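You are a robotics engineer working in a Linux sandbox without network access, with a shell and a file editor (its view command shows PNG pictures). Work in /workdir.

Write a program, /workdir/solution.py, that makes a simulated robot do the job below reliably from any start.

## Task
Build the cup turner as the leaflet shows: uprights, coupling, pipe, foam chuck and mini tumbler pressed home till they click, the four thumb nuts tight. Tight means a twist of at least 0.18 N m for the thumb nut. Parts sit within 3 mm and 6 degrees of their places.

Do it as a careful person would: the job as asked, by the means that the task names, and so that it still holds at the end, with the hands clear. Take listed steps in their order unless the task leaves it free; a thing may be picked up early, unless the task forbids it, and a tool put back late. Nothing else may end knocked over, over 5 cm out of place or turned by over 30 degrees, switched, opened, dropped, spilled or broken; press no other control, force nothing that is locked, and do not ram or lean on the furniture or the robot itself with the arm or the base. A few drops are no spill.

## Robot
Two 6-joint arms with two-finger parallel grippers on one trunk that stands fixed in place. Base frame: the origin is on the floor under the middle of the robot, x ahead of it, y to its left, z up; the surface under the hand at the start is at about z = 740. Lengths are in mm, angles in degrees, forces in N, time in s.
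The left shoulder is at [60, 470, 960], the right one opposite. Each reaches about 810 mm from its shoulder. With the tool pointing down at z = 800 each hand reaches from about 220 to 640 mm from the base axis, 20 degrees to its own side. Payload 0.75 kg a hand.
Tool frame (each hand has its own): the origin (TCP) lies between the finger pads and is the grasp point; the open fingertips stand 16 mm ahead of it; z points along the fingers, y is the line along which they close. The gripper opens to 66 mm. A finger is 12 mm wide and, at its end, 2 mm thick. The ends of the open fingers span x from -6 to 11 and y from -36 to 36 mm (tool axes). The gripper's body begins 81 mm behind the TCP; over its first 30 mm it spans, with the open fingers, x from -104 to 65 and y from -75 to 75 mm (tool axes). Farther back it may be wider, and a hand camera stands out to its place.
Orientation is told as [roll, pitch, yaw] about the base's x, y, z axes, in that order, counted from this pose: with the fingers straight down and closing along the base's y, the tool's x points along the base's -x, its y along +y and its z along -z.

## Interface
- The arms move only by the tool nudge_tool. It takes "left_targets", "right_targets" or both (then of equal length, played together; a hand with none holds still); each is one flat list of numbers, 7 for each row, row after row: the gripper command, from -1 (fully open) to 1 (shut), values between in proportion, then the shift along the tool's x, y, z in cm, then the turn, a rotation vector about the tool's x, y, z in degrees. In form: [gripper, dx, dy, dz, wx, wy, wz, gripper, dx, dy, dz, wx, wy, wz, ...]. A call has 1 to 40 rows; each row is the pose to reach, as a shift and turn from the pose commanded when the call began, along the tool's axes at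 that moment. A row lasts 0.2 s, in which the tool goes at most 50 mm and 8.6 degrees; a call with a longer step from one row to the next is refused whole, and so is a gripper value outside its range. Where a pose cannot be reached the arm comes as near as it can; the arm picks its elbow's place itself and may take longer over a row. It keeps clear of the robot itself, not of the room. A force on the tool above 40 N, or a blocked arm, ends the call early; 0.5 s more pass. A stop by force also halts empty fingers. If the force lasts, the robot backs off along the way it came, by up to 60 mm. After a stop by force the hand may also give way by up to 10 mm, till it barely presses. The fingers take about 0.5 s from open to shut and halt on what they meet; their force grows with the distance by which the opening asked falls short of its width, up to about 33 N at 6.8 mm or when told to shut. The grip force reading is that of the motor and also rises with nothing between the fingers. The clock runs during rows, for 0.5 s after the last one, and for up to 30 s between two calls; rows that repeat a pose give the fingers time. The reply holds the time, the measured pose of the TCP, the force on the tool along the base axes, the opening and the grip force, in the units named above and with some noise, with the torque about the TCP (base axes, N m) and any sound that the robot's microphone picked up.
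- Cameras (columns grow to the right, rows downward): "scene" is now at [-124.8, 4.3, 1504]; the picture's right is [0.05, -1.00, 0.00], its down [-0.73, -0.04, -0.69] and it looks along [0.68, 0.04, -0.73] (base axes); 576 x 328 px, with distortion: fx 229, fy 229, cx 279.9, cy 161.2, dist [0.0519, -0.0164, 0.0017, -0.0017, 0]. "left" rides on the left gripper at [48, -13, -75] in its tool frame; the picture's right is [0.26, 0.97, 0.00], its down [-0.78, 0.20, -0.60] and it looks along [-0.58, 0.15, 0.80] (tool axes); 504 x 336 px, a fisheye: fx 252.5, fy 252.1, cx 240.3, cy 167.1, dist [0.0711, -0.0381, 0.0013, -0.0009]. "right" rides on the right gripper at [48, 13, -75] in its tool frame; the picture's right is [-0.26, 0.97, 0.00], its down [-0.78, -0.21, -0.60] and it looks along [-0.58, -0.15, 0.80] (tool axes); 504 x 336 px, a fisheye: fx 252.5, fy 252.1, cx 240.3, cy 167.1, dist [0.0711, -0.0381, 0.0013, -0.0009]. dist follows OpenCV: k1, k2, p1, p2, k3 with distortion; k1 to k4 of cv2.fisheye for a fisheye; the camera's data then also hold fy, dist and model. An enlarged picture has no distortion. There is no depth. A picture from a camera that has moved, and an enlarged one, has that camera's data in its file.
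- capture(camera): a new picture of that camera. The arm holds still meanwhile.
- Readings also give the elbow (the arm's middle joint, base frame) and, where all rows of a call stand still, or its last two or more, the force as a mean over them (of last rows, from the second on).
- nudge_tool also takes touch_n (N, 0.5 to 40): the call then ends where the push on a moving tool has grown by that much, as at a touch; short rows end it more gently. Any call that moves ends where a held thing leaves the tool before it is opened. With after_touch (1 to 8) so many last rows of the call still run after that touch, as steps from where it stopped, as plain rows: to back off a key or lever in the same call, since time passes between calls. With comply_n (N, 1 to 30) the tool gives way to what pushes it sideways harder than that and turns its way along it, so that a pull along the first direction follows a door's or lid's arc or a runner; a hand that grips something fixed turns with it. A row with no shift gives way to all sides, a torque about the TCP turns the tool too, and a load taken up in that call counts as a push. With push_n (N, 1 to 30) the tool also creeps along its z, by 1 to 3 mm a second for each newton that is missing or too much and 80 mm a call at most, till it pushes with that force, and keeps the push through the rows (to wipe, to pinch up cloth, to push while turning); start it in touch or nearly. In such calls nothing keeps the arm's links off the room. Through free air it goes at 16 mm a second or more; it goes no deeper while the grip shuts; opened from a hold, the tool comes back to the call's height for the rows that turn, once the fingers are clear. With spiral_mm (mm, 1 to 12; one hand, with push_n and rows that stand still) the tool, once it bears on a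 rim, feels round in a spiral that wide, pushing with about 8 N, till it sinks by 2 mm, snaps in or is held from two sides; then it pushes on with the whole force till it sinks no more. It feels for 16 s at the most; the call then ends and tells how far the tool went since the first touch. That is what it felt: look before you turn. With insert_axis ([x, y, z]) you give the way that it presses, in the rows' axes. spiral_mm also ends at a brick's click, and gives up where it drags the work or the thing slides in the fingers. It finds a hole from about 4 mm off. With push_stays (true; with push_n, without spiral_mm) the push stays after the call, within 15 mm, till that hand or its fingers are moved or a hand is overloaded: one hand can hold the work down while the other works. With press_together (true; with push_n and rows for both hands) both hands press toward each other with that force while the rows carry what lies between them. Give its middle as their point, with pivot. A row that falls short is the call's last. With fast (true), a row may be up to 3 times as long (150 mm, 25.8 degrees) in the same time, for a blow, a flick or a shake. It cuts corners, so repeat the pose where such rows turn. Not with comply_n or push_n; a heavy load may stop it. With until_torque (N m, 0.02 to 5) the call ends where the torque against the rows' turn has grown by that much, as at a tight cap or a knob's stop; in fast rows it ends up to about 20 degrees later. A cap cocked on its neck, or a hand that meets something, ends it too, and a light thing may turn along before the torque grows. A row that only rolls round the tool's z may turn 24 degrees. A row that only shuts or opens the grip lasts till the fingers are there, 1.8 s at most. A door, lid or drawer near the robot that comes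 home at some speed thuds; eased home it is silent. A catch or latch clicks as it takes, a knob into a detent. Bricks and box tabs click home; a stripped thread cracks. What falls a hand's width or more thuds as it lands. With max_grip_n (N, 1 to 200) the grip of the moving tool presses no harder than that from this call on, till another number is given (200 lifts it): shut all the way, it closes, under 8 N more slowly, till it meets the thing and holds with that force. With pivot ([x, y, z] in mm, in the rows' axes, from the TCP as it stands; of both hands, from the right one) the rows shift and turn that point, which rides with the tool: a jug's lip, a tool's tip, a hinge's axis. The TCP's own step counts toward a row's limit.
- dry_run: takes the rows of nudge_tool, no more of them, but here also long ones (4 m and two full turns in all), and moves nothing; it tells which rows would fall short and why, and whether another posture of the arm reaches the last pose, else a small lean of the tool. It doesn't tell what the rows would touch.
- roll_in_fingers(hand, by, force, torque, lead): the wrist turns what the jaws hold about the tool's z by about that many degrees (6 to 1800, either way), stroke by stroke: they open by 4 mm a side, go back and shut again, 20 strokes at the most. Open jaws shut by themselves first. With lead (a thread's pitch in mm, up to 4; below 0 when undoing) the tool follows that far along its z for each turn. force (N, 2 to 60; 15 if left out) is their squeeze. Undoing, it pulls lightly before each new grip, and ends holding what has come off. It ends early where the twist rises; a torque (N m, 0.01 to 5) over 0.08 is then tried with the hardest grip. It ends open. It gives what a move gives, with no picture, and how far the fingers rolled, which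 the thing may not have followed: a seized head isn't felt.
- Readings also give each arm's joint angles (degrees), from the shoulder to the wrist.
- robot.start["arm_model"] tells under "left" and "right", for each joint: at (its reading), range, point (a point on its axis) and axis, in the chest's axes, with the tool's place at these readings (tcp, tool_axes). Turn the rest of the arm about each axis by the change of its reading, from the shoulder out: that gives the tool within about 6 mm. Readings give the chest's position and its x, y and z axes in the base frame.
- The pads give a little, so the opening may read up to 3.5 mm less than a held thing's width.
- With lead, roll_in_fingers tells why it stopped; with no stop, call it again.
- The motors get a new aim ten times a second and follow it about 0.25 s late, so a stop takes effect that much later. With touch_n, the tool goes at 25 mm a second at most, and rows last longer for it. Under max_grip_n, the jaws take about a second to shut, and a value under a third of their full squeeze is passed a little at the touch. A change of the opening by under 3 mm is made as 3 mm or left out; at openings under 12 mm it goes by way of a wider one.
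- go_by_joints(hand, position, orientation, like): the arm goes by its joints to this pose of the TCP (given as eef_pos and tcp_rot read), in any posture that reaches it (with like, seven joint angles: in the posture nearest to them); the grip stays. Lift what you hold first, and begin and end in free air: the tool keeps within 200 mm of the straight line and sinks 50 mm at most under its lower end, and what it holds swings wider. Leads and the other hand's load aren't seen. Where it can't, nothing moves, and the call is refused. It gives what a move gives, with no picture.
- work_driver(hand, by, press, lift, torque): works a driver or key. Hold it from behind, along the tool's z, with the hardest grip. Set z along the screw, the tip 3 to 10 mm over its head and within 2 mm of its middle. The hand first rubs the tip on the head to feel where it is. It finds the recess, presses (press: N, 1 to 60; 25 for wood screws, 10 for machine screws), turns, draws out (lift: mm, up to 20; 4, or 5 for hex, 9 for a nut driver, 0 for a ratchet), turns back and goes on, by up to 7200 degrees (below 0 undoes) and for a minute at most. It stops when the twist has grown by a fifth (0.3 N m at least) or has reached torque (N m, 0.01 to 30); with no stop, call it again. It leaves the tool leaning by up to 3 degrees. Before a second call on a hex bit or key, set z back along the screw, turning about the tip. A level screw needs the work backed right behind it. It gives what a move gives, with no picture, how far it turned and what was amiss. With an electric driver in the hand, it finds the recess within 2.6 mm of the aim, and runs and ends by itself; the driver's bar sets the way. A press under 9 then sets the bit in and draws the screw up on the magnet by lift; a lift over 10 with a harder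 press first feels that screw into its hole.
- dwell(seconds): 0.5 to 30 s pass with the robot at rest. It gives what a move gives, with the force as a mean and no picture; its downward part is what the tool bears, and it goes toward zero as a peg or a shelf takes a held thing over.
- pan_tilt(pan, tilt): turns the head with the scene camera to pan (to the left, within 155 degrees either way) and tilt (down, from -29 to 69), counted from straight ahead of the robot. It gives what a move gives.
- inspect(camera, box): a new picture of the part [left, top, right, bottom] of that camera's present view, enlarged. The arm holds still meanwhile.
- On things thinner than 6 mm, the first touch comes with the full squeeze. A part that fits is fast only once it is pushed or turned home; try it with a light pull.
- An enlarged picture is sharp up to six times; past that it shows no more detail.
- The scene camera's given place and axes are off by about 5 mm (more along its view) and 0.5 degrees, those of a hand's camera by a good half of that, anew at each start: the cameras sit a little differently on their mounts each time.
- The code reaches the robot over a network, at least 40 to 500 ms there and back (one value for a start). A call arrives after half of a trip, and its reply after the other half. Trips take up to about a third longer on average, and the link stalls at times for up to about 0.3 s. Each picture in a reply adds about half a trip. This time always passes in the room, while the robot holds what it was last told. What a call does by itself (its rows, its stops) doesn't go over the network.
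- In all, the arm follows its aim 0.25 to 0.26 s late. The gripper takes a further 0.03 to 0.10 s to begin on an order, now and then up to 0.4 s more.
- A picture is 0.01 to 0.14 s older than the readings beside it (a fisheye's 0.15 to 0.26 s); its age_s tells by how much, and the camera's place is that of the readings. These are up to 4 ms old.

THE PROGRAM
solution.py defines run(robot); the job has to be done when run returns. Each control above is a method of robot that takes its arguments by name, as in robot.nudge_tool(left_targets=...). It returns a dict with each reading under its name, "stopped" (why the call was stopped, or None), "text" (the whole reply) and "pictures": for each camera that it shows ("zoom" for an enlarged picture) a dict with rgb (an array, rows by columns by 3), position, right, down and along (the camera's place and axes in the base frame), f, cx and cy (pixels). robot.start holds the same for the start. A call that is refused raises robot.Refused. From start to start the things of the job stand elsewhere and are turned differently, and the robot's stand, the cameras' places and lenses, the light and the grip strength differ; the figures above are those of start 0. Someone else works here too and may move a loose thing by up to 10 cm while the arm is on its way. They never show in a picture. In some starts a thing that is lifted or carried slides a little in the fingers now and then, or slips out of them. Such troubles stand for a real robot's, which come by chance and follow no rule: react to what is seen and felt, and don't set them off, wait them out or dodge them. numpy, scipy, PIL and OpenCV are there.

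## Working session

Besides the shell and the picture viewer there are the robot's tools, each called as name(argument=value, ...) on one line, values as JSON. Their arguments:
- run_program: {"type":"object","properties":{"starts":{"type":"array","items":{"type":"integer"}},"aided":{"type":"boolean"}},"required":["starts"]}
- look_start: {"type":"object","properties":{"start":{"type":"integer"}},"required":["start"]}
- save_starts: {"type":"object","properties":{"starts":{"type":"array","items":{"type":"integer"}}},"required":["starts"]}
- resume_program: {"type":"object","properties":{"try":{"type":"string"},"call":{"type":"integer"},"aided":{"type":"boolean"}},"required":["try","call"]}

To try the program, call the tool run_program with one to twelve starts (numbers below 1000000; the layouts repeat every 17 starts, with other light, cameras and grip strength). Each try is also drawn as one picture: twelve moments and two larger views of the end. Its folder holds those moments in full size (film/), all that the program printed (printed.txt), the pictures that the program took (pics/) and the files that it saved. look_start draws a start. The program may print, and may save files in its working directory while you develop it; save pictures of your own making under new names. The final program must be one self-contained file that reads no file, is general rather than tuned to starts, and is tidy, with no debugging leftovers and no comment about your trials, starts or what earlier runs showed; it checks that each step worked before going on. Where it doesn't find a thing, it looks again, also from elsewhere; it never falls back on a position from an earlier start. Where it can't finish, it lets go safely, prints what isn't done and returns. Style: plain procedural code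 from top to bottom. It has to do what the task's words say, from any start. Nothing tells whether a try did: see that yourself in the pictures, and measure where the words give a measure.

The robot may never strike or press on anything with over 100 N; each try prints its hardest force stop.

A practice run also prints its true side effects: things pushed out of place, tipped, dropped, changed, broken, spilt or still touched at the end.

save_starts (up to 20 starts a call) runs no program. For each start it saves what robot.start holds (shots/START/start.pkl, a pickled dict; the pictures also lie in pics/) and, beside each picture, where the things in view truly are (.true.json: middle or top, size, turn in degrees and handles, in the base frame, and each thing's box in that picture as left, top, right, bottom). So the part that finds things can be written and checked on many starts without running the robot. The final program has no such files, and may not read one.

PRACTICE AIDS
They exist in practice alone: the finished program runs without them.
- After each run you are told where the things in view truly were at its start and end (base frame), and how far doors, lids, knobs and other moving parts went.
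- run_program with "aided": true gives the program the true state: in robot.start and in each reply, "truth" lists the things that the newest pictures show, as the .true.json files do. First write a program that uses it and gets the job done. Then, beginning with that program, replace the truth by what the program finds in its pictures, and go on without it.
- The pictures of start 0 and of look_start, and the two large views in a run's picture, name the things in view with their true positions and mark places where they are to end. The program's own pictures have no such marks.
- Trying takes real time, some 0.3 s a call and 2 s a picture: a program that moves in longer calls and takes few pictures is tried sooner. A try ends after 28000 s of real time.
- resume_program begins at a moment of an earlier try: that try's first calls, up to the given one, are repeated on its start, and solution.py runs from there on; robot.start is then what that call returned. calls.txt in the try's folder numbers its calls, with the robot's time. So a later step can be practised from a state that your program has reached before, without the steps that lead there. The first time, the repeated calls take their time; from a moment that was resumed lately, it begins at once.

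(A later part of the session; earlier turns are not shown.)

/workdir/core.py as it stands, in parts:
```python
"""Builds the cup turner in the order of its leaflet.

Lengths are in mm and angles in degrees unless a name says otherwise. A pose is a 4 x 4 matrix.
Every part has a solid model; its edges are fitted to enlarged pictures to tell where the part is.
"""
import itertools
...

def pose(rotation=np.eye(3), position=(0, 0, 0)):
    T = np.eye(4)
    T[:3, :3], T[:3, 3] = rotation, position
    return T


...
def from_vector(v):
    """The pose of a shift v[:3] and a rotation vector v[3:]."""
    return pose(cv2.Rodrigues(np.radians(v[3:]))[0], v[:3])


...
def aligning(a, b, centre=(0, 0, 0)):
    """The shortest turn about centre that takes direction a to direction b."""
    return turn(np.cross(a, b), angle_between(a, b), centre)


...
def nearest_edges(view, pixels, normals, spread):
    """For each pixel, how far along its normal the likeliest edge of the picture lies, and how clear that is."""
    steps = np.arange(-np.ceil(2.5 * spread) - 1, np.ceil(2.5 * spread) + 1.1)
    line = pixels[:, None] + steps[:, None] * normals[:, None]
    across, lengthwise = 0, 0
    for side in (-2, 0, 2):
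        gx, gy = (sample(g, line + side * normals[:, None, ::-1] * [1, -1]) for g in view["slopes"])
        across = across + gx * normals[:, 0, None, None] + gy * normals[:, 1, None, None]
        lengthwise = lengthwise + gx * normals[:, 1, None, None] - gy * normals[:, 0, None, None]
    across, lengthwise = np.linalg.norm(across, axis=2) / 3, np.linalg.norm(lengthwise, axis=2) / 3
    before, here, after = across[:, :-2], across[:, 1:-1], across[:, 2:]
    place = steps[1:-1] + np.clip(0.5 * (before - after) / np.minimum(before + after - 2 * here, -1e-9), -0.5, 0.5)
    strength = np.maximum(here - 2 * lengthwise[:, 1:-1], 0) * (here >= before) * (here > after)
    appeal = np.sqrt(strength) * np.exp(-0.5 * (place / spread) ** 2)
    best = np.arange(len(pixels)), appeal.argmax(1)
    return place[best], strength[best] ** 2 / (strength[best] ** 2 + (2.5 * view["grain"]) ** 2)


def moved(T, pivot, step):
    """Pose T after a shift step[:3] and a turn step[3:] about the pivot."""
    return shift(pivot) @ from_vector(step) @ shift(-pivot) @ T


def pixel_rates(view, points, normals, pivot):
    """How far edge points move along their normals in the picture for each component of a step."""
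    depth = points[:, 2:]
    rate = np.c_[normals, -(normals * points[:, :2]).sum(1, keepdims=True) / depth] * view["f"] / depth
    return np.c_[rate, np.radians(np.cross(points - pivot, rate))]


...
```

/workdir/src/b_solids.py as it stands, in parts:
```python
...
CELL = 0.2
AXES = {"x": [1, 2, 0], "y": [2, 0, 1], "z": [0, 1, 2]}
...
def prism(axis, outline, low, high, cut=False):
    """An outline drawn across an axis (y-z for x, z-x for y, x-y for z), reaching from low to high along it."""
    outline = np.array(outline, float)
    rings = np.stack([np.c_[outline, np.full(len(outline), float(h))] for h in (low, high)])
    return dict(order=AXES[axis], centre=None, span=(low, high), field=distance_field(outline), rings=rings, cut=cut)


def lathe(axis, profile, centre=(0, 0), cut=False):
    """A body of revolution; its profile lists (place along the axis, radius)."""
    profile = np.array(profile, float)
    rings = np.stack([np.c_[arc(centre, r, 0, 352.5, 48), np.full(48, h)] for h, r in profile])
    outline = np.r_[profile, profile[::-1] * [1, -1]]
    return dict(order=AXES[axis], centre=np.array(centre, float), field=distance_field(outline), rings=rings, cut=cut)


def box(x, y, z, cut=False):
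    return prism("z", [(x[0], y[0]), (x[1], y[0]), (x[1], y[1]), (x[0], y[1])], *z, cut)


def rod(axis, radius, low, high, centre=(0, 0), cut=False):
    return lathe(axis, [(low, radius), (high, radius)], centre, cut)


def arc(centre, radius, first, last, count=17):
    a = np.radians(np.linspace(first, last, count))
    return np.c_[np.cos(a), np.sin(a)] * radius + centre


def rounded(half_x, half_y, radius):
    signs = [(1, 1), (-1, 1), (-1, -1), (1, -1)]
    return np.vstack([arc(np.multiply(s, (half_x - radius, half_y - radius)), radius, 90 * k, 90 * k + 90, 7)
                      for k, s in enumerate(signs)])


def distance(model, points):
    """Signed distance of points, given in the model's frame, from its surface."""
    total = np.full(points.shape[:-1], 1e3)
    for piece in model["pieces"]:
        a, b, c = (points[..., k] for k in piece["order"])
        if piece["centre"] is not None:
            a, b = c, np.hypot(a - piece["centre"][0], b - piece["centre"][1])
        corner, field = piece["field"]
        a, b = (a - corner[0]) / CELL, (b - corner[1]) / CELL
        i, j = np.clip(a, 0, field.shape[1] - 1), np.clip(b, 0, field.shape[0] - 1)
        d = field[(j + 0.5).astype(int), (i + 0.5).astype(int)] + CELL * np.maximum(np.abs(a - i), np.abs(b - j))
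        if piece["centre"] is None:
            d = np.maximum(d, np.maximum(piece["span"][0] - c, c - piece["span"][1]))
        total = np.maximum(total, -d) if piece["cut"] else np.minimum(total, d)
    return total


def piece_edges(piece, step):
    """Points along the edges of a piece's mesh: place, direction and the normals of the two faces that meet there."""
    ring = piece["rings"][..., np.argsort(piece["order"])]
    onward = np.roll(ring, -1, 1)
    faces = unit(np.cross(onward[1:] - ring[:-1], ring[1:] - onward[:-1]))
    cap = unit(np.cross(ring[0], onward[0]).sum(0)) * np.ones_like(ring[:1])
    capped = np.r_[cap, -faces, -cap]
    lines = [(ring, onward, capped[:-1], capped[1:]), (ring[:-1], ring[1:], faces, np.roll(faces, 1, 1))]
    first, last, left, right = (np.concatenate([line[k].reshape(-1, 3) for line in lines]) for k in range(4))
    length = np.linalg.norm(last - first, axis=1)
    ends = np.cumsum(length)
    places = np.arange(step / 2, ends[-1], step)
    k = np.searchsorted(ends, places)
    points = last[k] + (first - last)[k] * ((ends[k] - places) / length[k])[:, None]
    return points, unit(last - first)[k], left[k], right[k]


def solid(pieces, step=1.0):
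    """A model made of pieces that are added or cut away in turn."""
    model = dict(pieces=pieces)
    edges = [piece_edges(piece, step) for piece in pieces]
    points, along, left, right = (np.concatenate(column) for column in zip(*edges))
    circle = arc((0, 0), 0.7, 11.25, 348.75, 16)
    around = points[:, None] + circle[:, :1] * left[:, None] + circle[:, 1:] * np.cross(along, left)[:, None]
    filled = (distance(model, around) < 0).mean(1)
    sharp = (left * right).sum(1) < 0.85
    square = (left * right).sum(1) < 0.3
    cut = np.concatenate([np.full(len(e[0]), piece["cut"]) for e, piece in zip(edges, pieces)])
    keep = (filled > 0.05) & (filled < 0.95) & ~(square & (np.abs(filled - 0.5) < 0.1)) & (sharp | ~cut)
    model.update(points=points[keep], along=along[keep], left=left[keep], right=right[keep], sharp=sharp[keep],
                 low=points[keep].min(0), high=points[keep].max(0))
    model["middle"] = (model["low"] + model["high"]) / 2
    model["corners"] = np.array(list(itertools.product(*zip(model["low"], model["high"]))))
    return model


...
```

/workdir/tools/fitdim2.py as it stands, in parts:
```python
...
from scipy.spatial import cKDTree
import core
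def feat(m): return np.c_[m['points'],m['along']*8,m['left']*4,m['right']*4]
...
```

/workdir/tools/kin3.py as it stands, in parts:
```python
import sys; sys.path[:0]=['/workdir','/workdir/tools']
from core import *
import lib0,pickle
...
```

View /tmp/m.png

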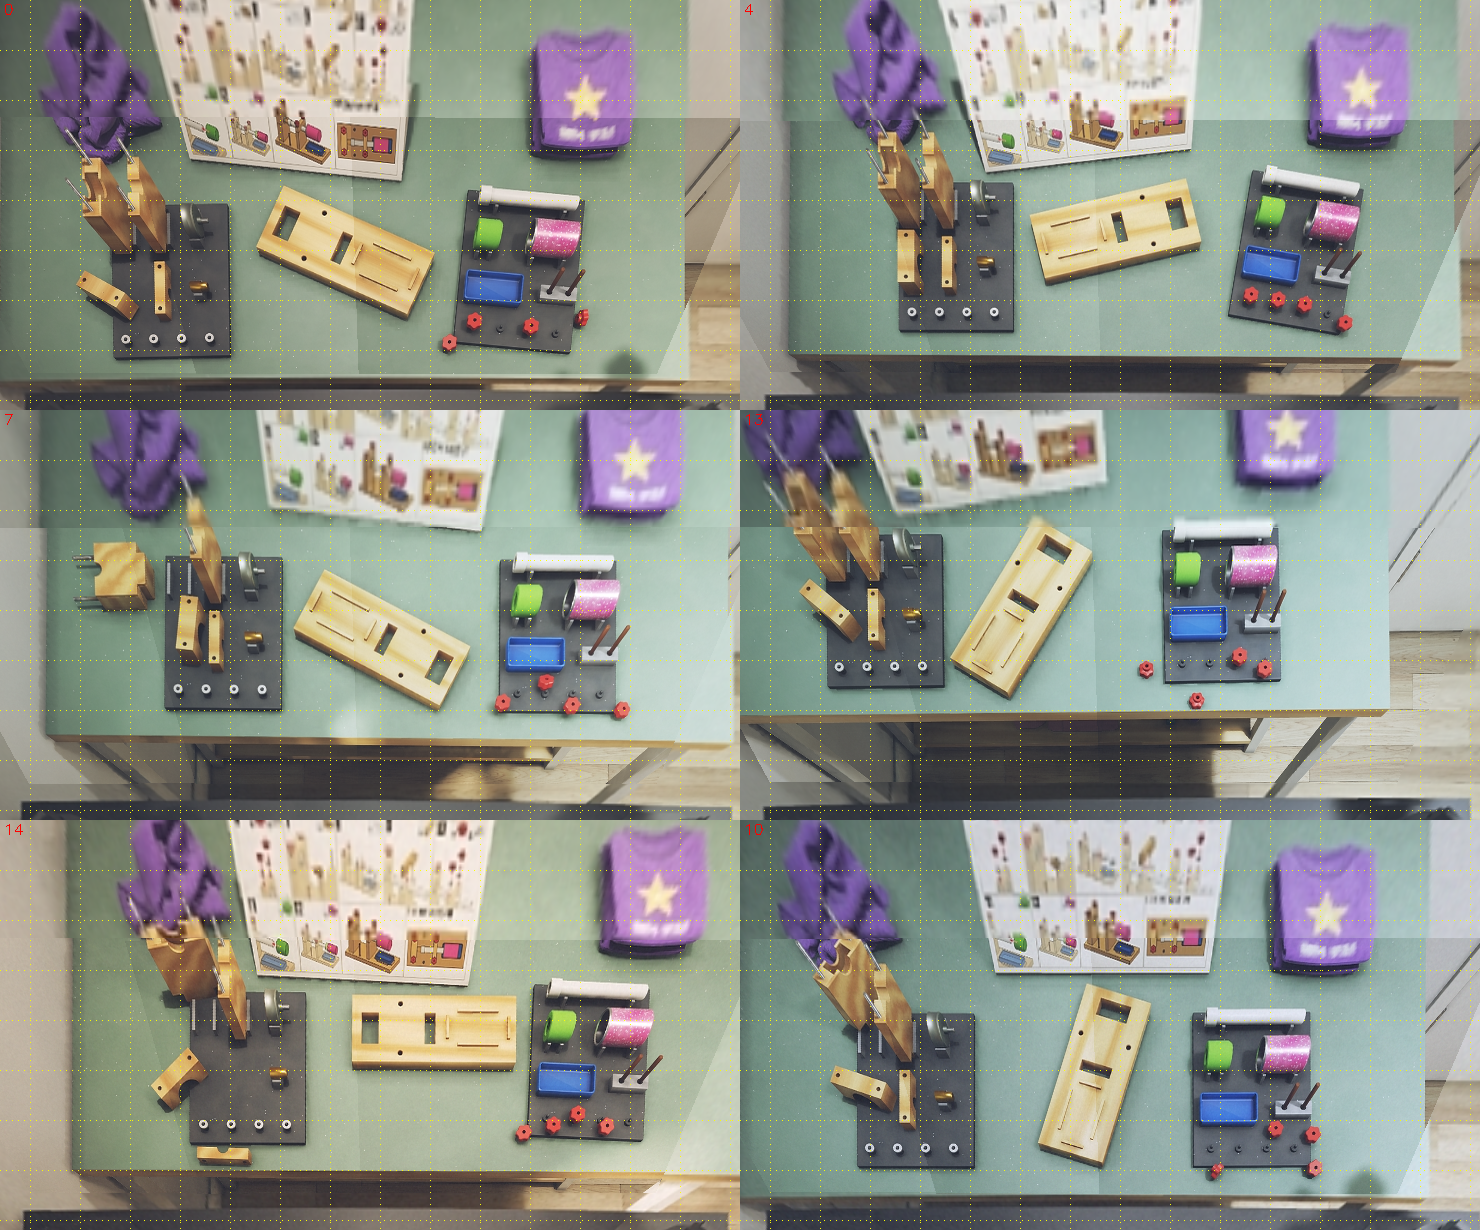

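```bash
cd /workdir; export OMP_NUM_THREADS=1; cp core.py core0.py; sed -i 's/from core import/from core0 import/; s/import core$/import core0 as core/' tools/pm.py tools/kin3.py
cat > src/a_head.py <<'E'
"""Builds the cup turner in the order of its leaflet.

Lengths are in mm and angles in degrees. A pose is a 4 x 4 matrix; most helpers also take stacks of poses.
Every part has a solid model, whose edges are fitted to enlarged pictures to tell where the part is.
"""
import itertools

import cv2
import numpy as np
from scipy.optimize import least_squares
from scipy.spatial import ConvexHull
from scipy.spatial.transform import Rotation

X, Y, Z = np.eye(3)
HANDS = ("left", "right")

world = {}      # the robot, the table, the cameras' data and the list of things
arms = {}       # for each hand: its calibration, its last command and reading, and what it holds


class Setback(Exception):
    """A step did not go as planned."""


# ---------------------------------------------------------------- poses

def norm(v):
    return np.linalg.norm(v, axis=-1)


def unit(v):
    return v / (norm(v)[..., None] + 1e-12)


def pose(rotation=np.eye(3), position=(0, 0, 0)):
    T = np.zeros(np.broadcast_shapes(np.shape(rotation)[:-2], np.shape(position)[:-1]) + (4, 4))
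    T[..., :3, :3], T[..., :3, 3], T[..., 3, 3] = rotation, position, 1
    return T


def shift(*offset):
    return pose(position=offset[0] if len(offset) == 1 else offset)


def spin(axis, degrees):
    """The rotation matrices for one angle or many."""
    return Rotation.from_rotvec(np.multiply.outer(degrees, unit(np.asarray(axis, float))), degrees=True).as_matrix()


def turn(axis, degrees, centre=(0, 0, 0)):
    R = spin(axis, degrees)
    return pose(R, centre - R @ centre)


def inverse(T):
    return np.linalg.inv(T)


def apply(T, points):
    points = np.asarray(points, float)
    if points.ndim == 1:
        return T[..., :3, :3] @ points + T[..., :3, 3]
    return points @ np.swapaxes(T[..., :3, :3], -1, -2) + T[..., None, :3, 3]


def from_vector(v):
    """The pose of a shift v[:3] and a rotation vector v[3:]."""
    return pose(Rotation.from_rotvec(v[..., 3:], degrees=True).as_matrix(), v[..., :3])


def to_vector(T):
    return np.concatenate([T[..., :3, 3], Rotation.from_matrix(T[..., :3, :3]).as_rotvec(degrees=True)], -1)


def moved(T, pivot, step):
    """Pose T after a shift step[:3] and a turn step[3:] about the pivot."""
    return shift(pivot) @ from_vector(step) @ shift(-pivot) @ T


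def step_between(A, B, point):
    """The step that takes pose A to pose B, counted at a point of the moving frame."""
    return np.r_[apply(B, point) - apply(A, point), to_vector(B @ inverse(A))[3:]]


def angle_between(a, b):
    return np.degrees(np.arccos(np.clip((unit(a) * unit(b)).sum(-1), -1, 1)))


def aligning(a, b, centre=(0, 0, 0)):
    """The shortest turn about centre that takes direction a to direction b."""
    axis = np.cross(a, b)
    return turn(axis if norm(axis) > 1e-6 else np.cross(a, Y if abs(a[1]) < 0.9 else X), angle_between(a, b), centre)


def heading(T):
    return np.degrees(np.arctan2(T[..., 1, 0], T[..., 0, 0]))


def wrapped(degrees):
    return (degrees + 180) % 360 - 180
E
python - <<'E'
s=open('src/b_solids.py').read()
s=s.replace('''def box(x, y, z, cut=False):''','''def wedge(near, far):
    """A convex body between two matching rings of corners."""
    rings = np.array([near, far], float)
    return dict(order=AXES["z"], planes=ConvexHull(rings.reshape(-1, 3)).equations, rings=rings, cut=False)


def box(x, y, z, cut=False):''')
a=s.index('def distance(model'); b=s.index('def piece_edges')
s=s[:a]+'''def piece_distance(piece, points):
    if "planes" in piece:
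        return (points @ piece["planes"][:, :3].T + piece["planes"][:, 3]).max(-1)
    a, b, c = (points[..., k] for k in piece["order"])
    if piece["centre"] is not None:
        a, b = c, np.hypot(a - piece["centre"][0], b - piece["centre"][1])
    corner, field = piece["field"]
    a, b = (a - corner[0]) / CELL, (b - corner[1]) / CELL
    i, j = np.clip(a, 0, field.shape[1] - 1), np.clip(b, 0, field.shape[0] - 1)
    d = field[(j + 0.5).astype(int), (i + 0.5).astype(int)] + CELL * np.hypot(a - i, b - j)
    if piece["centre"] is not None:
        return d
    beyond = np.maximum(piece["span"][0] - c, c - piece["span"][1])
    return np.where(np.minimum(d, beyond) > 0, np.hypot(d, beyond), np.maximum(d, beyond))


def distance(model, points):
    """Signed distance of points, given in the model's frame, from its surface."""
    total = np.full(points.shape[:-1], 1e3)
    for piece in model["pieces"]:
        d = piece_distance(piece, points)
        total = np.maximum(total, -d) if piece["cut"] else np.minimum(total, d)
    return total


'''+s[b:]
a=s.index('def solid(')
s=s[:a]+'''def with_bounds(model, points):
    low, high = points.min(0), points.max(0)
    return dict(model, low=low, high=high, middle=(low + high) / 2, radius=norm(high - low) / 2,
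                corners=np.array(list(itertools.product(*zip(low, high)))))


def solid(pieces, step=1.0, shown=lambda points: True):
    """A model made of pieces that are added or cut away in turn; shown picks the edges that pictures show well."""
    edges = [piece_edges(piece, step) for piece in pieces]
    points, along, left, right = (np.concatenate(column) for column in zip(*edges))
    circle = arc((0, 0), 0.7, 11.25, 348.75, 16)
    around = points[:, None] + circle[:, :1] * left[:, None] + circle[:, 1:] * np.cross(along, left)[:, None]
    filled = (distance(dict(pieces=pieces), around) < 0).mean(1)
    sharp = (left * right).sum(1) < 0.85
    square = (left * right).sum(1) < 0.3
    cut = np.concatenate([np.full(len(e[0]), piece["cut"]) for e, piece in zip(edges, pieces)])
    real = (filled > 0.05) & (filled < 0.95) & ~(square & (np.abs(filled - 0.5) < 0.1)) & (sharp | ~cut)
    k = real & shown(points)
    return with_bounds(dict(pieces=pieces, points=points[k], along=along[k], left=left[k], right=right[k], sharp=sharp[k],
                            length=np.full(k.sum(), step), hull=points[real][ConvexHull(points[real]).vertices]), points[real])


def group(members):
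    """One model for several (model, pose) that move together."""
    model = dict(members=members)
    for key in ("points", "hull"):
        model[key] = np.concatenate([apply(T, m[key]) for m, T in members])
    for key in ("along", "left", "right"):
        model[key] = np.concatenate([m[key] @ T[:3, :3].T for m, T in members])
    for key in ("sharp", "length"):
        model[key] = np.concatenate([m[key] for m, _ in members])
    return with_bounds(model, model["hull"])


def hidden_by(model, place, points, eye, fringe=-0.3):
    """Which points a model at a place hides from the eye; a fringe widens it."""
    if "members" in model:
        return np.any([hidden_by(m, place @ T, points, eye, fringe) for m, T in model["members"]], 0)
    points, eye = apply(inverse(place), points), apply(inverse(place), eye)
    way = eye - points
    way[np.abs(way) < 1e-6] = 1e-6
    a, b = (model["low"] - 1 - points) / way, (model["high"] + 1 - points) / way
    enter = np.maximum(np.minimum(a, b).max(1), 0.8 / norm(way))
    leave = np.minimum(np.maximum(a, b).min(1), 1)
    hidden = leave > enter
    if hidden.any():
        shares = enter[hidden, None] + (leave - enter)[hidden, None] * np.linspace(0, 1, 30) ** 1.5
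        samples = points[hidden, None] + shares[..., None] * way[hidden, None]
        hidden[hidden] = distance(model, samples).min(1) < fringe
    return hidden
'''
s=s.replace("np.linalg.norm(last - first, axis=1)","norm(last - first)")
open('src/b_solids.py','w').write(s)
E
cat > src/c_parts.py <<'E'


# ---------------------------------------------------------------- the parts

BASE_TOP, AXIS_HEIGHT, TENON, STUD_Y = 21.5, 74.0, 20.5, 40.0
MOTOR_X, PIPE_X, PAN_X, PEG_X, PEG_Y = -125.0, -8.0, 85.0, -65.5, 48.0
SIDES = (1, -1)


def off_the_ground(points):
    return points[:, 2] > 0.5


def base_model():
    pieces = [box((-160, 160), (-65, 65), (0, BASE_TOP))]
    pieces += [box((x - half, x + half), (-30.35, 30.35), (0, BASE_TOP), True) for x, half in ((MOTOR_X, 16.4), (PIPE_X, 10.4))]
    for s in SIDES:
        pieces += [rod("z", 4.4, 4, BASE_TOP, (PEG_X, s * PEG_Y), True),
                   box(sorted((PAN_X + s * 56.8, PAN_X + s * 61.8)), (-21.6, 21.6), (BASE_TOP, 26)),
                   box((PAN_X - 39.6, PAN_X + 39.6), sorted((s * 30, s * 35)), (BASE_TOP, 26))]
    return solid(pieces, 1.5, off_the_ground)


def upright_model(half, groove, height, pocket=None):
    side = np.array([(28, -TENON), (30, 2 - TENON), (30, 0), (50, 0), (50, AXIS_HEIGHT)])
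    pieces = [prism("x", np.r_[side, arc((0, AXIS_HEIGHT), groove, 0, -180), side[::-1] * [-1, 1]], -half, half)]
    if pocket:
        mouth = [(-pocket, AXIS_HEIGHT + 3), (pocket, AXIS_HEIGHT + 3)]
        pieces.append(prism("x", np.r_[arc((0, AXIS_HEIGHT), pocket, 0, -180), mouth], -11.7, 11.7, True))
    top = height - TENON
    return solid(pieces + [lathe("z", [(AXIS_HEIGHT, 3), (top - 1, 3), (top, 2.2)], (0, s * STUD_Y)) for s in SIDES])


def clamp_model(half, height, groove):
    outline = np.r_[[(50, 0), (50, height), (-50, height), (-50, 0)], arc((0, 0), groove, 180, 0)]
    return solid([prism("x", outline, -half, half)] + [rod("z", 3.75, 0, height, (0, s * STUD_Y), True) for s in SIDES])


def nut_model():
    star = arc((0, 0), 1, 0, 355, 72) * (14.25 + 1.25 * np.cos(np.radians(30 * np.arange(72))))[:, None]
    return solid([prism("z", star, 7.6, 16), rod("z", 8, 0, 7.6), rod("z", 3.15, 0, 16, cut=True)], 0.5)


def round_model(profile, bore=None, step=1.0):
    """A part that is round about z; a bore (radius, depth) opens at z = 0."""
    return solid([lathe("z", profile)] + ([rod("z", bore[0], 0, bore[1], cut=True)] if bore else []), step)


def tray_model(holders):
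    pieces = [prism("z", rounded(115, 150, 2), 0, 9)]
    pieces += [box((x - a, x + a), (y - b, y + b), (9, height)) for x, y, a, b, height in holders]
    return solid(pieces, 3, lambda points: np.abs(points[:, 2] - 9) < 0.1 + 0 * points[:, 0])


MODELS = {
    "base": base_model(),
    "cord peg": round_model([(0, 3), (1, 4), (69, 4), (70, 3)]),
    "drip pan": solid([prism("z", rounded(55, 28, 5), 0, 18), prism("z", rounded(53, 26, 3), 2, 18, True)]),
    "motor upright": upright_model(16, 14.1, 149, 25.7),
    "pipe upright": upright_model(10, 11.2, 135),
    "motor": round_model([(0, 23.4), (1.6, 25), (20.4, 25), (22, 23.4), (22, 4.9), (29, 4.9), (29, 3.45), (41, 3.45), (42, 2.5)]),
    "motor clamp": clamp_model(16, 36, 25.5),
    "pipe clamp": clamp_model(10, 22, 11.2),
    "washer": round_model([(0, 8.2), (3, 8.2)], (3.85, 3), 0.4),
    "thumb nut": nut_model(),
    "coupling": round_model([(0, 9), (20, 9), (20, 7.55), (30, 7.55), (32, 6.3)], (4.2, 14), 0.5),
    "pipe": round_model([(0, 13.3), (19.5, 13.3), (19.5, 10.7), (185, 10.7), (186, 9.7)], (8, 186), 1.5),
    "foam chuck": round_model([(0, 22), (38, 22), (44, 18.6)], (12, 36)),
    "tumbler": round_model([(0, 26), (77, 26), (80, 23)], (23, 76)),
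    "left tray": tray_model([(x, 89, 3, 30, 23) for x in (-100, -60, -22, 6)] + [(69, 89, 10, 30, 25), (64, -31, 8, 13, 27)]),
    "right tray": tray_model([(74, -50, 34, 13, 21)]),
}

LYING = turn(Y, 90)

# Where the parts are kept, in their tray's frame.
TRAYS = {
    "left tray": [("motor upright", shift(-80, 89, 9 + TENON)), ("pipe upright", shift(-8, 89, 9 + TENON)),
                  ("motor", shift(48, 89, 37) @ LYING), ("coupling", shift(52, -31, 30) @ LYING),
                  ("motor clamp", shift(-80, -31, 9)), ("pipe clamp", shift(-8, -31, 9))]
                 + [("washer", shift(x, -123, 19)) for x in (-81, -27, 27, 81)],
    "right tray": [("drip pan", shift(-50, -50, 9)), ("foam chuck", shift(-95, 38, 35) @ LYING),
                   ("tumbler", shift(7, 38, 39) @ LYING), ("pipe", shift(-96, 116, 32) @ LYING)]
                  + [("cord peg", shift(x, -50, 11)) for x in (56, 92)]
                  + [("thumb nut", shift(x, -120, 14)) for x in (-81, -27, 27, 81)],
}

FINGER_X, FINGER_TIP = 3.0, 16.0


def finger_section(side, back):
    """The corners of a shut finger's cross-section, some way back from its tip."""
    inner, outer = (4.73 + 0.36 * back, 0.1 + 0.099 * back), (4.73 + 0.208 * back, 2.5 + 0.421 * back)
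    corners = [(FINGER_X + s * half, side * y, FINGER_TIP - back) for s, (half, y) in ((-1, inner), (1, inner), (1, outer), (-1, outer))]
    return corners[::-side]


FINGERS = [solid([wedge(finger_section(s, 0), finger_section(s, 60)), box((-25, 31), sorted((6 * s, 32 * s)), (-75, -42))],
                 0.5, lambda points: points[:, 2] > -25) for s in SIDES]


def fingers(opening):
    return group([(model, shift(0, s * opening / 2, 0)) for model, s in zip(FINGERS, SIDES)])
E
cat > src/d_vision.py <<'E'


# ---------------------------------------------------------------- fitting models to pictures

def camera_pose(picture):
    axes = np.array([picture["right"], picture["down"], picture["along"]], float).T
    return pose(Rotation.from_matrix(axes).as_matrix(), picture["position"])


def prepare(picture, camera):
    """A view: an enlarged picture with its slopes and thinned edges. The soft rims of shadows are played down."""
    smooth = cv2.GaussianBlur(picture["rgb"].astype(np.float32), (0, 0), 1.1)
    level = smooth - 0.8 * cv2.GaussianBlur(smooth, (0, 0), 3.0)
    scale = 1 / (8 * np.sqrt(120 * (cv2.blur(cv2.blur(smooth.mean(2), (21, 21)), (21, 21)) + 20)))[..., None]
    gx, gy = cv2.Sobel(level, -1, 1, 0) * scale, cv2.Sobel(level, -1, 0, 1) * scale
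    xx, xy, yy = (cv2.GaussianBlur((a * b).sum(2), (0, 0), 0.7) for a, b in ((gx, gx), (gx, gy), (gy, gy)))
    strength = np.sqrt(np.hypot(xx - yy, 2 * xy))
    grain = max(float(np.median(np.sqrt(xx + yy))), 0.0015)
    twice = np.arctan2(2 * xy, xx - yy)
    u, v = np.meshgrid(np.arange(level.shape[1], dtype=np.float32), np.arange(level.shape[0], dtype=np.float32))
    du, dv = np.cos(twice / 2), np.sin(twice / 2)
    ridge = np.all([strength >= cv2.remap(strength, u + s * du, v + s * dv, cv2.INTER_LINEAR) for s in SIDES], 0)
    weight = ridge * strength ** 2 / (strength ** 2 + (3 * grain) ** 2)
    return dict(rgb=smooth, f=picture["f"], centre=np.array([picture["cx"], picture["cy"]]), camera=camera,
                size=np.array(level.shape[1::-1]), slopes=(gx, gy), grain=grain, blurred={},
                edges=np.dstack([weight * np.cos(twice), weight * np.sin(twice)]).astype(np.float32))


def project(view, points):
    local = apply(inverse(view["camera"]), points)
    return local[..., :2] / np.maximum(local[..., 2:], 1) * view["f"] + view["centre"]


def in_picture(view, pixels):
    return np.all((pixels > 3) & (pixels < view["size"] - 4), -1)


def sample(image, pixels):
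    pixels = pixels.astype(np.float32)
    return cv2.remap(image, pixels[..., 0], pixels[..., 1], cv2.INTER_LINEAR, borderMode=cv2.BORDER_REPLICATE)


def visible_edges(view, model, T, covers=(), limit=800):
    """Indices of the model's edge points that show when it has pose T; covers are (model, pose, fringe)."""
    eye = view["camera"][:3, 3]
    way = apply(inverse(T), eye) - model["points"]
    outline = (way * model["left"]).sum(1) * (way * model["right"]).sum(1) < 0
    k = np.flatnonzero(model["sharp"] | outline)
    k = k[in_picture(view, project(view, apply(T, model["points"][k])))]
    k = k[np.linspace(0, len(k) - 1, min(len(k), limit)).astype(int)]
    for cover, place, fringe in [*covers, (model, T, -0.3)]:
        k = k[~hidden_by(cover, place, apply(T, model["points"][k]), eye, fringe)]
    return k


def edge_normals(view, model, T, k):
    """Edge points, their pixels, the edges' normals there and the share of the picture's edges that each stands for."""
    points = apply(T, model["points"][k])
    pixels = project(view, points)
    along = project(view, points + model["along"][k] @ T[:3, :3].T) - pixels
    length = norm(along) * model["length"][k]
    return points, pixels, unit(along)[:, ::-1] * [1, -1], length / length.sum()


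def nearest_edges(view, pixels, normals, spread):
    """For each pixel, how far along its normal the likeliest edge of the picture lies, and how clear that is."""
    steps = np.arange(-np.ceil(2.5 * spread) - 1, np.ceil(2.5 * spread) + 1.1)
    line = pixels[:, None] + steps[:, None] * normals[:, None]
    gx, gy = (sum(sample(g, line + side * normals[:, None, ::-1] * [1, -1]) for side in (-2, 0, 2)) / 3 for g in view["slopes"])
    nx, ny = normals.T[:, :, None, None].astype(np.float32)
    across, lengthwise = norm(gx * nx + gy * ny), norm(gx * ny - gy * nx)
    before, here, after = across[:, :-2], across[:, 1:-1], across[:, 2:]
    place = steps[1:-1] + np.clip(0.5 * (before - after) / np.minimum(before + after - 2 * here, -1e-9), -0.5, 0.5)
    strength = np.maximum(here - 2 * lengthwise[:, 1:-1], 0) * (here >= before) * (here > after)
    appeal = np.sqrt(strength) * np.exp(-0.5 * (place / spread) ** 2)
    best = np.arange(len(pixels)), appeal.argmax(1)
    return place[best], strength[best] ** 2 / (strength[best] ** 2 + (2.5 * view["grain"]) ** 2)


def pixel_rates(view, points, normals, pivot):
    """How far edge points move along their normals in the picture for each component of a step."""
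    local = apply(inverse(view["camera"]), points)
    depth = local[:, 2:]
    rate = np.c_[normals, -(normals * local[:, :2]).sum(1, keepdims=True) / depth] * view["f"] / depth
    rate = rate @ view["camera"][:3, :3].T
    return np.c_[rate, np.radians(np.cross(points - pivot, rate))]


def doubt_of(shifts, turns, axes=np.eye(4)):
    """The covariance of a step, from its spreads along and about a frame's axes."""
    R = np.kron(np.eye(2), axes[:3, :3])
    return R @ np.diag(np.r_[np.ones(3) * shifts, np.ones(3) * turns] ** 2) @ R.T


def refine(view, model, guess, doubt, start=None, covers=(), spreads=(5, 3, 2, 1.3, 1, 1)):
    """Fits the model's edges. doubt is the covariance of a step from the guess, about the model's middle."""
    T = guess if start is None else start
    prior = np.linalg.inv(doubt)
    for n, spread in enumerate(spreads):
        if n % 3 == 0:
            k = visible_edges(view, model, T, covers)
        if len(k) < 12:
            return dict(pose=guess, score=0.0, doubt=doubt, surprise=0.0, count=0)
        points, pixels, normals, share = edge_normals(view, model, T, k)
        gap, clarity = nearest_edges(view, pixels, normals, spread)
        middle = apply(T, model["middle"])
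        rates = pixel_rates(view, points, normals, middle)
        so_far, step = step_between(guess, T, model["middle"]), np.zeros(6)
        for _ in range(3):
            weight = 60 * share * clarity / (1 + ((gap - rates @ step) / (0.6 * spread)) ** 2) ** 2 / (0.6 * spread) ** 2
            evidence = rates.T @ (rates * weight[:, None])
            step = np.linalg.solve(evidence + prior, rates.T @ (weight * gap) - prior @ so_far)
        T = moved(T, middle, step)
    agreement = clarity * np.exp(-0.5 * ((gap - rates @ step) / 0.9) ** 2)
    return dict(pose=T, score=float(share @ agreement), doubt=np.linalg.inv(evidence + prior), count=len(k),
                surprise=float((so_far + step) @ prior @ (so_far + step)))


def best_shifts(view, model, T, reach, covers=(), count=2, blur=2.0):
    """Scores and poses near T, shifted across the line of sight by up to reach mm, at which the edges agree best."""
    k = visible_edges(view, model, T, covers, 220)
    if len(k) < 12:
        return []
    _, pixels, normals, share = edge_normals(view, model, T, k)
    if blur not in view["blurred"]:
        view["blurred"][blur] = cv2.GaussianBlur(view["edges"], (0, 0), blur)[::2, ::2] * blur * 2.5
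    per_mm = view["f"] / apply(inverse(view["camera"]) @ T, model["middle"])[2]
    half = int(np.clip(reach * per_mm / 2, 1, 70)) + 1
    field = np.pad(view["blurred"][blur], ((half, half), (half, half), (0, 0)))
    windows = np.lib.stride_tricks.sliding_window_view(field, (2 * half + 1, 2 * half + 1), (0, 1))
    u, v = np.round(pixels / 2).astype(int).T
    twice = np.c_[normals[:, 0] ** 2 - normals[:, 1] ** 2, 2 * normals[:, 0] * normals[:, 1]]
    score = np.tensordot((twice * share[:, None]).astype(np.float32), windows[v, u], 2)
    rows, columns = np.nonzero(score >= cv2.dilate(score, np.ones((5, 5), np.uint8)))
    best = np.argsort(-score[rows, columns])[:count]
    return [(score[row, column], shift(view["camera"][:3, :2] @ [column - half, row - half] * 2 / per_mm) @ T)
            for row, column in zip(rows[best], columns[best])]
E
cat > build.sh <<'E'
#!/bin/sh
cd /workdir; cat src/[a-z]_*.py > core.py
E
chmod +x build.sh; ./build.sh; time python -c "
import core
for k,m in core.MODELS.items(): print(k,len(m['points']),len(m['hull']),m['low'].round(1),m['high'].round(1))"
cat > tools/viz.py <<'E'
import cv2,numpy as np
def bright(view,scale=1):
    im=(255*(np.clip(view['rgb'][:,:,::-1],0,255)/255.)**0.75).astype(np.uint8)
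    return cv2.resize(im,None,fx=scale,fy=scale,interpolation=cv2.INTER_CUBIC) if scale!=1 else np.ascontiguousarray(im)
def overlay(S,view,items,scale=1,label=''):
    im=bright(view,scale)
    cols=[(0,255,255),(255,0,255),(255,255,0),(0,255,0),(0,128,255)]
    for n,it in enumerate(items):
        m,T=it[:2]; cov=it[2] if len(it)>2 else ()
        k=S.visible_edges(view,m,T,cov,1200)
        for p in S.project(view,S.apply(T,m['points'][k])):
            x,y=np.round((p+.5)*scale-.5).astype(int)
            if 0<=y<im.shape[0] and 0<=x<im.shape[1]: im[y,x]=cols[n%5]
    for i,l in enumerate(label.split('\n')): cv2.putText(im,l,(3,12+14*i),0,0.42,(0,255,255),1)
    return im
def mont(ims,cols,fn='/tmp/m.png'):
    h=max(i.shape[0] for i in ims);w=max(i.shape[1] for i in ims)
    m=np.zeros(((len(ims)+cols-1)//cols*h,cols*w,3),np.uint8)
    for k,i in enumerate(ims): m[k//cols*h:k//cols*h+i.shape[0],k%cols*w:k%cols*w+i.shape[1]]=i
    cv2.imwrite(fn,m)
E
cat > tools/col.py <<'E'
import sys; sys.path[:0]=['/workdir','/workdir/tools']
from core import *
import core,viz,pickle,glob
np.set_printoptions(suppress=True,linewidth=170,precision=2)
def chroma(rgb):
    l=np.log(rgb+8); return np.stack([l[...,0]-l[...,1],l[...,2]-l[...,1],l.mean(-1)],-1)
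C={}; ims=[]
for s in range(17):
    D=pickle.load(open(glob.glob(f'runs/00[45]_start{s}/data.pkl')[0],'rb')); T={t['name']:t for t in D[0]['truth']}
    V=[prepare(d['pictures']['zoom'],camera_pose(d['pictures']['zoom'])) for d in D[1:]]
    c=chroma(V[1]['rgb']).reshape(-1,3); ref=np.median(c[c[:,0]<-.05],0); C.setdefault('table',[]).append(ref)
    F=lambda n:shift(*T[n]['centre'][:2],740)@turn(Z,T[n]['yaw'])
    for v,tr,P in((V[0],'left tray',F('pipe upright')@shift(8,-89,0)),(V[2],'right tray',F('drip pan')@shift(50,50,0)),(V[1],'base',F('turner base'))):
        m=MODELS[tr]; f=refine(v,m,P,doubt_of(10,[.3,.3,2]),best_shifts(v,m,P,25)[0][1]); P=f['pose']; it=[(m,P)]
        for k,L in [(tr,np.eye(4))]+TRAYS.get(tr,[]):
            m=MODELS[k]; f=refine(v,m,P@L,doubt_of(2,[.3,.3,2])); it.append((m,f['pose']))
            if f['score']<.35 : continue
            mask=np.zeros(v['rgb'].shape[:2],np.uint8); cv2.fillConvexPoly(mask,cv2.convexHull(project(v,apply(f['pose'],m['hull'])).astype(np.int32)),1)
            mask=cv2.erode(mask,np.ones((3,3)))
            if mask.sum()>10: C.setdefault(k,[]).append(np.percentile(chroma(v['rgb'])[mask>0],[20,50,80],0)-[0,0,ref[2]])
            C.setdefault(k+' off',[]).append(np.r_[apply(inverse(P)@f['pose'],m['middle'])-apply(L,m['middle']),f['score']])
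        if s in(0,4) : ims.append(viz.overlay(core,v,it))
for k,c in C.items():
    c=np.array(c)
    if c.ndim==2: print(k,len(c),c.mean(0),c.std(0))
    else: print(k,len(c),'20',c[:,0].mean(0),'50',c[:,1].mean(0),'80',c[:,2].mean(0),'sd',c[:,1].std(0))
viz.mont(ims,3)
E
python tools/col.py
```

```text
base 1824 37 [-160.  -65.    0.] [160.  65.  26.]
cord peg 3488 320 [-4. -4.  0.] [ 4.  4. 70.]
drip pan 1773 135 [-55. -28.   0.] [55. 28. 18.]
motor upright 6753 137 [-16.  -50.  -20.5] [ 16.   50.  128.5]
pipe upright 5306 136 [-10.  -50.  -20.5] [ 10.   50.  114.5]
motor 3784 705 [-25. -25.   0.] [25. 25. 42.]
motor clamp 1364 24 [-16. -50.   0.] [16. 50. 36.]
pipe clamp 1026 24 [-10. -50.   0.] [10. 50. 22.]
washer 714 288 [-8.2 -8.2  0. ] [8.2 8.2 3. ]
thumb nut 2581 259 [-15.5 -14.    0. ] [15.5 14.  16. ]
coupling 3835 558 [-9. -9.  0.] [ 9.  9. 32.]
pipe 6354 379 [-13.3 -13.3   0. ] [ 13.3  13.3 186. ]
foam chuck 2699 480 [-22. -22.   0.] [22. 22. 44.]
tumbler 4660 480 [-26. -26.   0.] [26. 26. 80.]
left tray 609 96 [-115. -150.    0.] [115. 150.  27.]
right tray 415 89 [-115. -150.    0.] [115. 150.  21.]
table 17 [-0.11 -0.06  5.15] [0.03 0.04 0.07]
left tray 17 20 [-0.03 -0.09 -0.69] 50 [-0.02  0.03 -0.54] 80 [ 0.07  0.05 -0.41] sd [0.03 0.03 0.03]
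left tray off 17 [-0.04 -0.   -0.05  0.59] [0.1  0.23 0.25 0.05]
motor upright 13 20 [ 0.1  -0.37 -0.64] 50 [ 0.24 -0.28 -0.44] 80 [ 0.3  -0.12 -0.22] sd [0.03 0.04 0.06]
motor upright off 13 [-0.8   0.7   0.75  0.59] [1.82 1.04 1.25 0.04]
pipe upright 17 20 [ 0.08 -0.42 -0.55] 50 [ 0.21 -0.31 -0.28] 80 [ 0.29 -0.15 -0.11] sd [0.04 0.04 0.06]
pipe upright off 17 [-0.88  0.41  0.84  0.59] [1.72 0.89 1.19 0.03]
motor 17 20 [-0.05 -0.09 -0.72] 50 [-0.02 -0.05 -0.47] 80 [-0.    0.   -0.12] sd [0.03 0.02 0.06]
motor off 17 [-0.75  0.06  0.29  0.53] [1.56 0.83 0.67 0.03]
coupling 16 20 [ 0.14 -0.55 -0.83] 50 [ 0.21 -0.37 -0.61] 80 [ 0.27 -0.18 -0.38] sd [0.04 0.07 0.06]
coupling off 16 [-0.65  0.4   0.5   0.43] [1.14 0.61 0.38 0.03]
pipe clamp 14 20 [ 0.08 -0.37 -0.51] 50 [ 0.14 -0.29 -0.05] 80 [ 0.24 -0.22  0.1 ] sd [0.04 0.04 0.05]
pipe clamp off 14 [-1.1   0.5   0.58  0.83] [1.12 0.6  0.6  0.03]
washer 68 20 [-0.01  0.01 -0.2 ] 50 [-0.    0.01  0.08] 80 [0.   0.02 0.2 ] sd [0.03 0.02 0.15]
washer off 68 [-0.59  0.39  0.4   0.73] [1.33 0.41 0.53 0.12]
right tray 17 20 [-0.08  0.02 -0.72] 50 [-0.02  0.04 -0.45] 80 [ 0.01  0.16 -0.26] sd [0.04 0.04 0.06]
right tray off 17 [-0.02 -0.05  0.1   0.72] [0.07 0.16 0.21 0.07]
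drip pan 17 20 [-0.44  0.4  -0.76] 50 [-0.37  0.47 -0.34] 80 [-0.27  0.58 -0.22] sd [0.06 0.04 0.05]
drip pan off 17 [-0.15  0.79  0.62  0.62] [0.73 0.97 0.67 0.04]
foam chuck 17 20 [-0.42 -0.81 -0.58] 50 [-0.32 -0.74 -0.22] 80 [-0.27 -0.59 -0.11] sd [0.04 0.06 0.06]
foam chuck off 17 [1.18 0.34 1.   0.63] [0.83 1.11 1.08 0.05]
tumbler 17 20 [ 0.11  0.1  -0.39] 50 [ 0.35  0.24 -0.01] 80 [0.58 0.36 0.17] sd [0.07 0.04 0.07]
tumbler off 17 [0.56 0.42 1.16 0.54] [0.58 1.14 1.11 0.03]
pipe 17 20 [-0.02 -0.02 -0.02] 50 [ 0.   -0.    0.24] 80 [0.01 0.   0.3 ] sd [0.03 0.02 0.05]
pipe off 17 [0.4  0.34 0.39 0.53] [0.61 1.06 0.78 0.08]
cord peg 34 20 [ 0.04 -0.07 -0.94] 50 [ 0.17  0.01 -0.79] 80 [ 0.29  0.06 -0.46] sd [0.07 0.06 0.11]
cord peg off 34 [-0.05  0.4   0.05  0.62] [0.6  0.88 0.73 0.04]
base 17 20 [ 0.05 -0.29 -0.  ] 50 [ 0.07 -0.19  0.16] 80 [ 0.11 -0.13  0.23] sd [0.03 0.05 0.03]
base off 17 [ 0.02  0.   -0.02  0.82] [0.11 0.08 0.15 0.02]
motor clamp 5 20 [ 0.09 -0.41 -0.78] 50 [ 0.16 -0.32 -0.11] 80 [ 0.24 -0.13  0.07] sd [0.01 0.03 0.02]
motor clamp off 5 [-0.13  1.87  0.58  0.8 ] [2.14 1.71 0.75 0.05]
real	0m0.759s
user	0m0.630s
sys	0m0.098s
```

View /tmp/m.png

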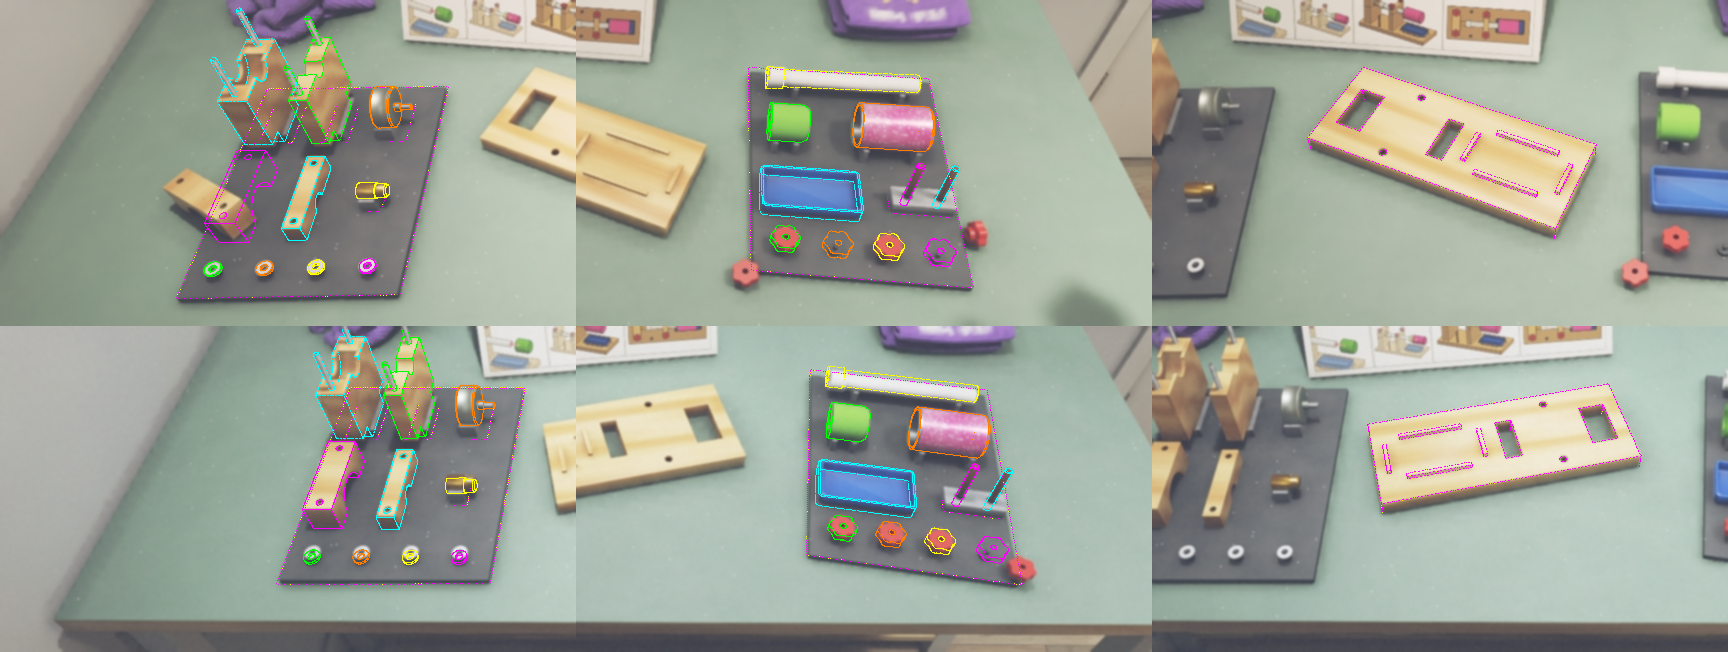

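```bash
cd /workdir; export OMP_NUM_THREADS=1; python - <<'E'
from core import *
import json
np.set_printoptions(suppress=True,precision=1)
def ray(f,u,v):
    j=json.load(open(f'runs/003_start0/pics/{f}_zoom.json')); j=j.get('camera',j) if isinstance(j.get('camera'),dict) else j
    C=camera_pose(j); return C[:3,3],C[:3,:3]@[(u-j['cx'])/j['f'],(v-j['cy'])/j['f'],1]
R=[ray('005',83,17),ray('006',507,74),ray('007',77,252),ray('008',457,328)]
def res(x):
    T=shift(x[0],x[1],742)@turn(Z,x[2])@turn(Y,x[3])
    P=apply(T,[[0,x[4]/2,x[5]],[0,-x[4]/2,x[5]],[0,x[4]/2,0],[0,-x[4]/2,0]])
    return np.concatenate([np.cross(unit(d),p-o) for (o,d),p in zip(R,P)])
r=least_squares(res,[660,170,0,15,420,297]); print(r.x,r.fun)
E
```

```text
[658.7 167.1  -5.6  30.1 424.1 303.2] [-0.   0.2  0.1 -0.3 -0.2 -0.5 -0.   0.1  0.   0.4 -0.1  0.4]
```

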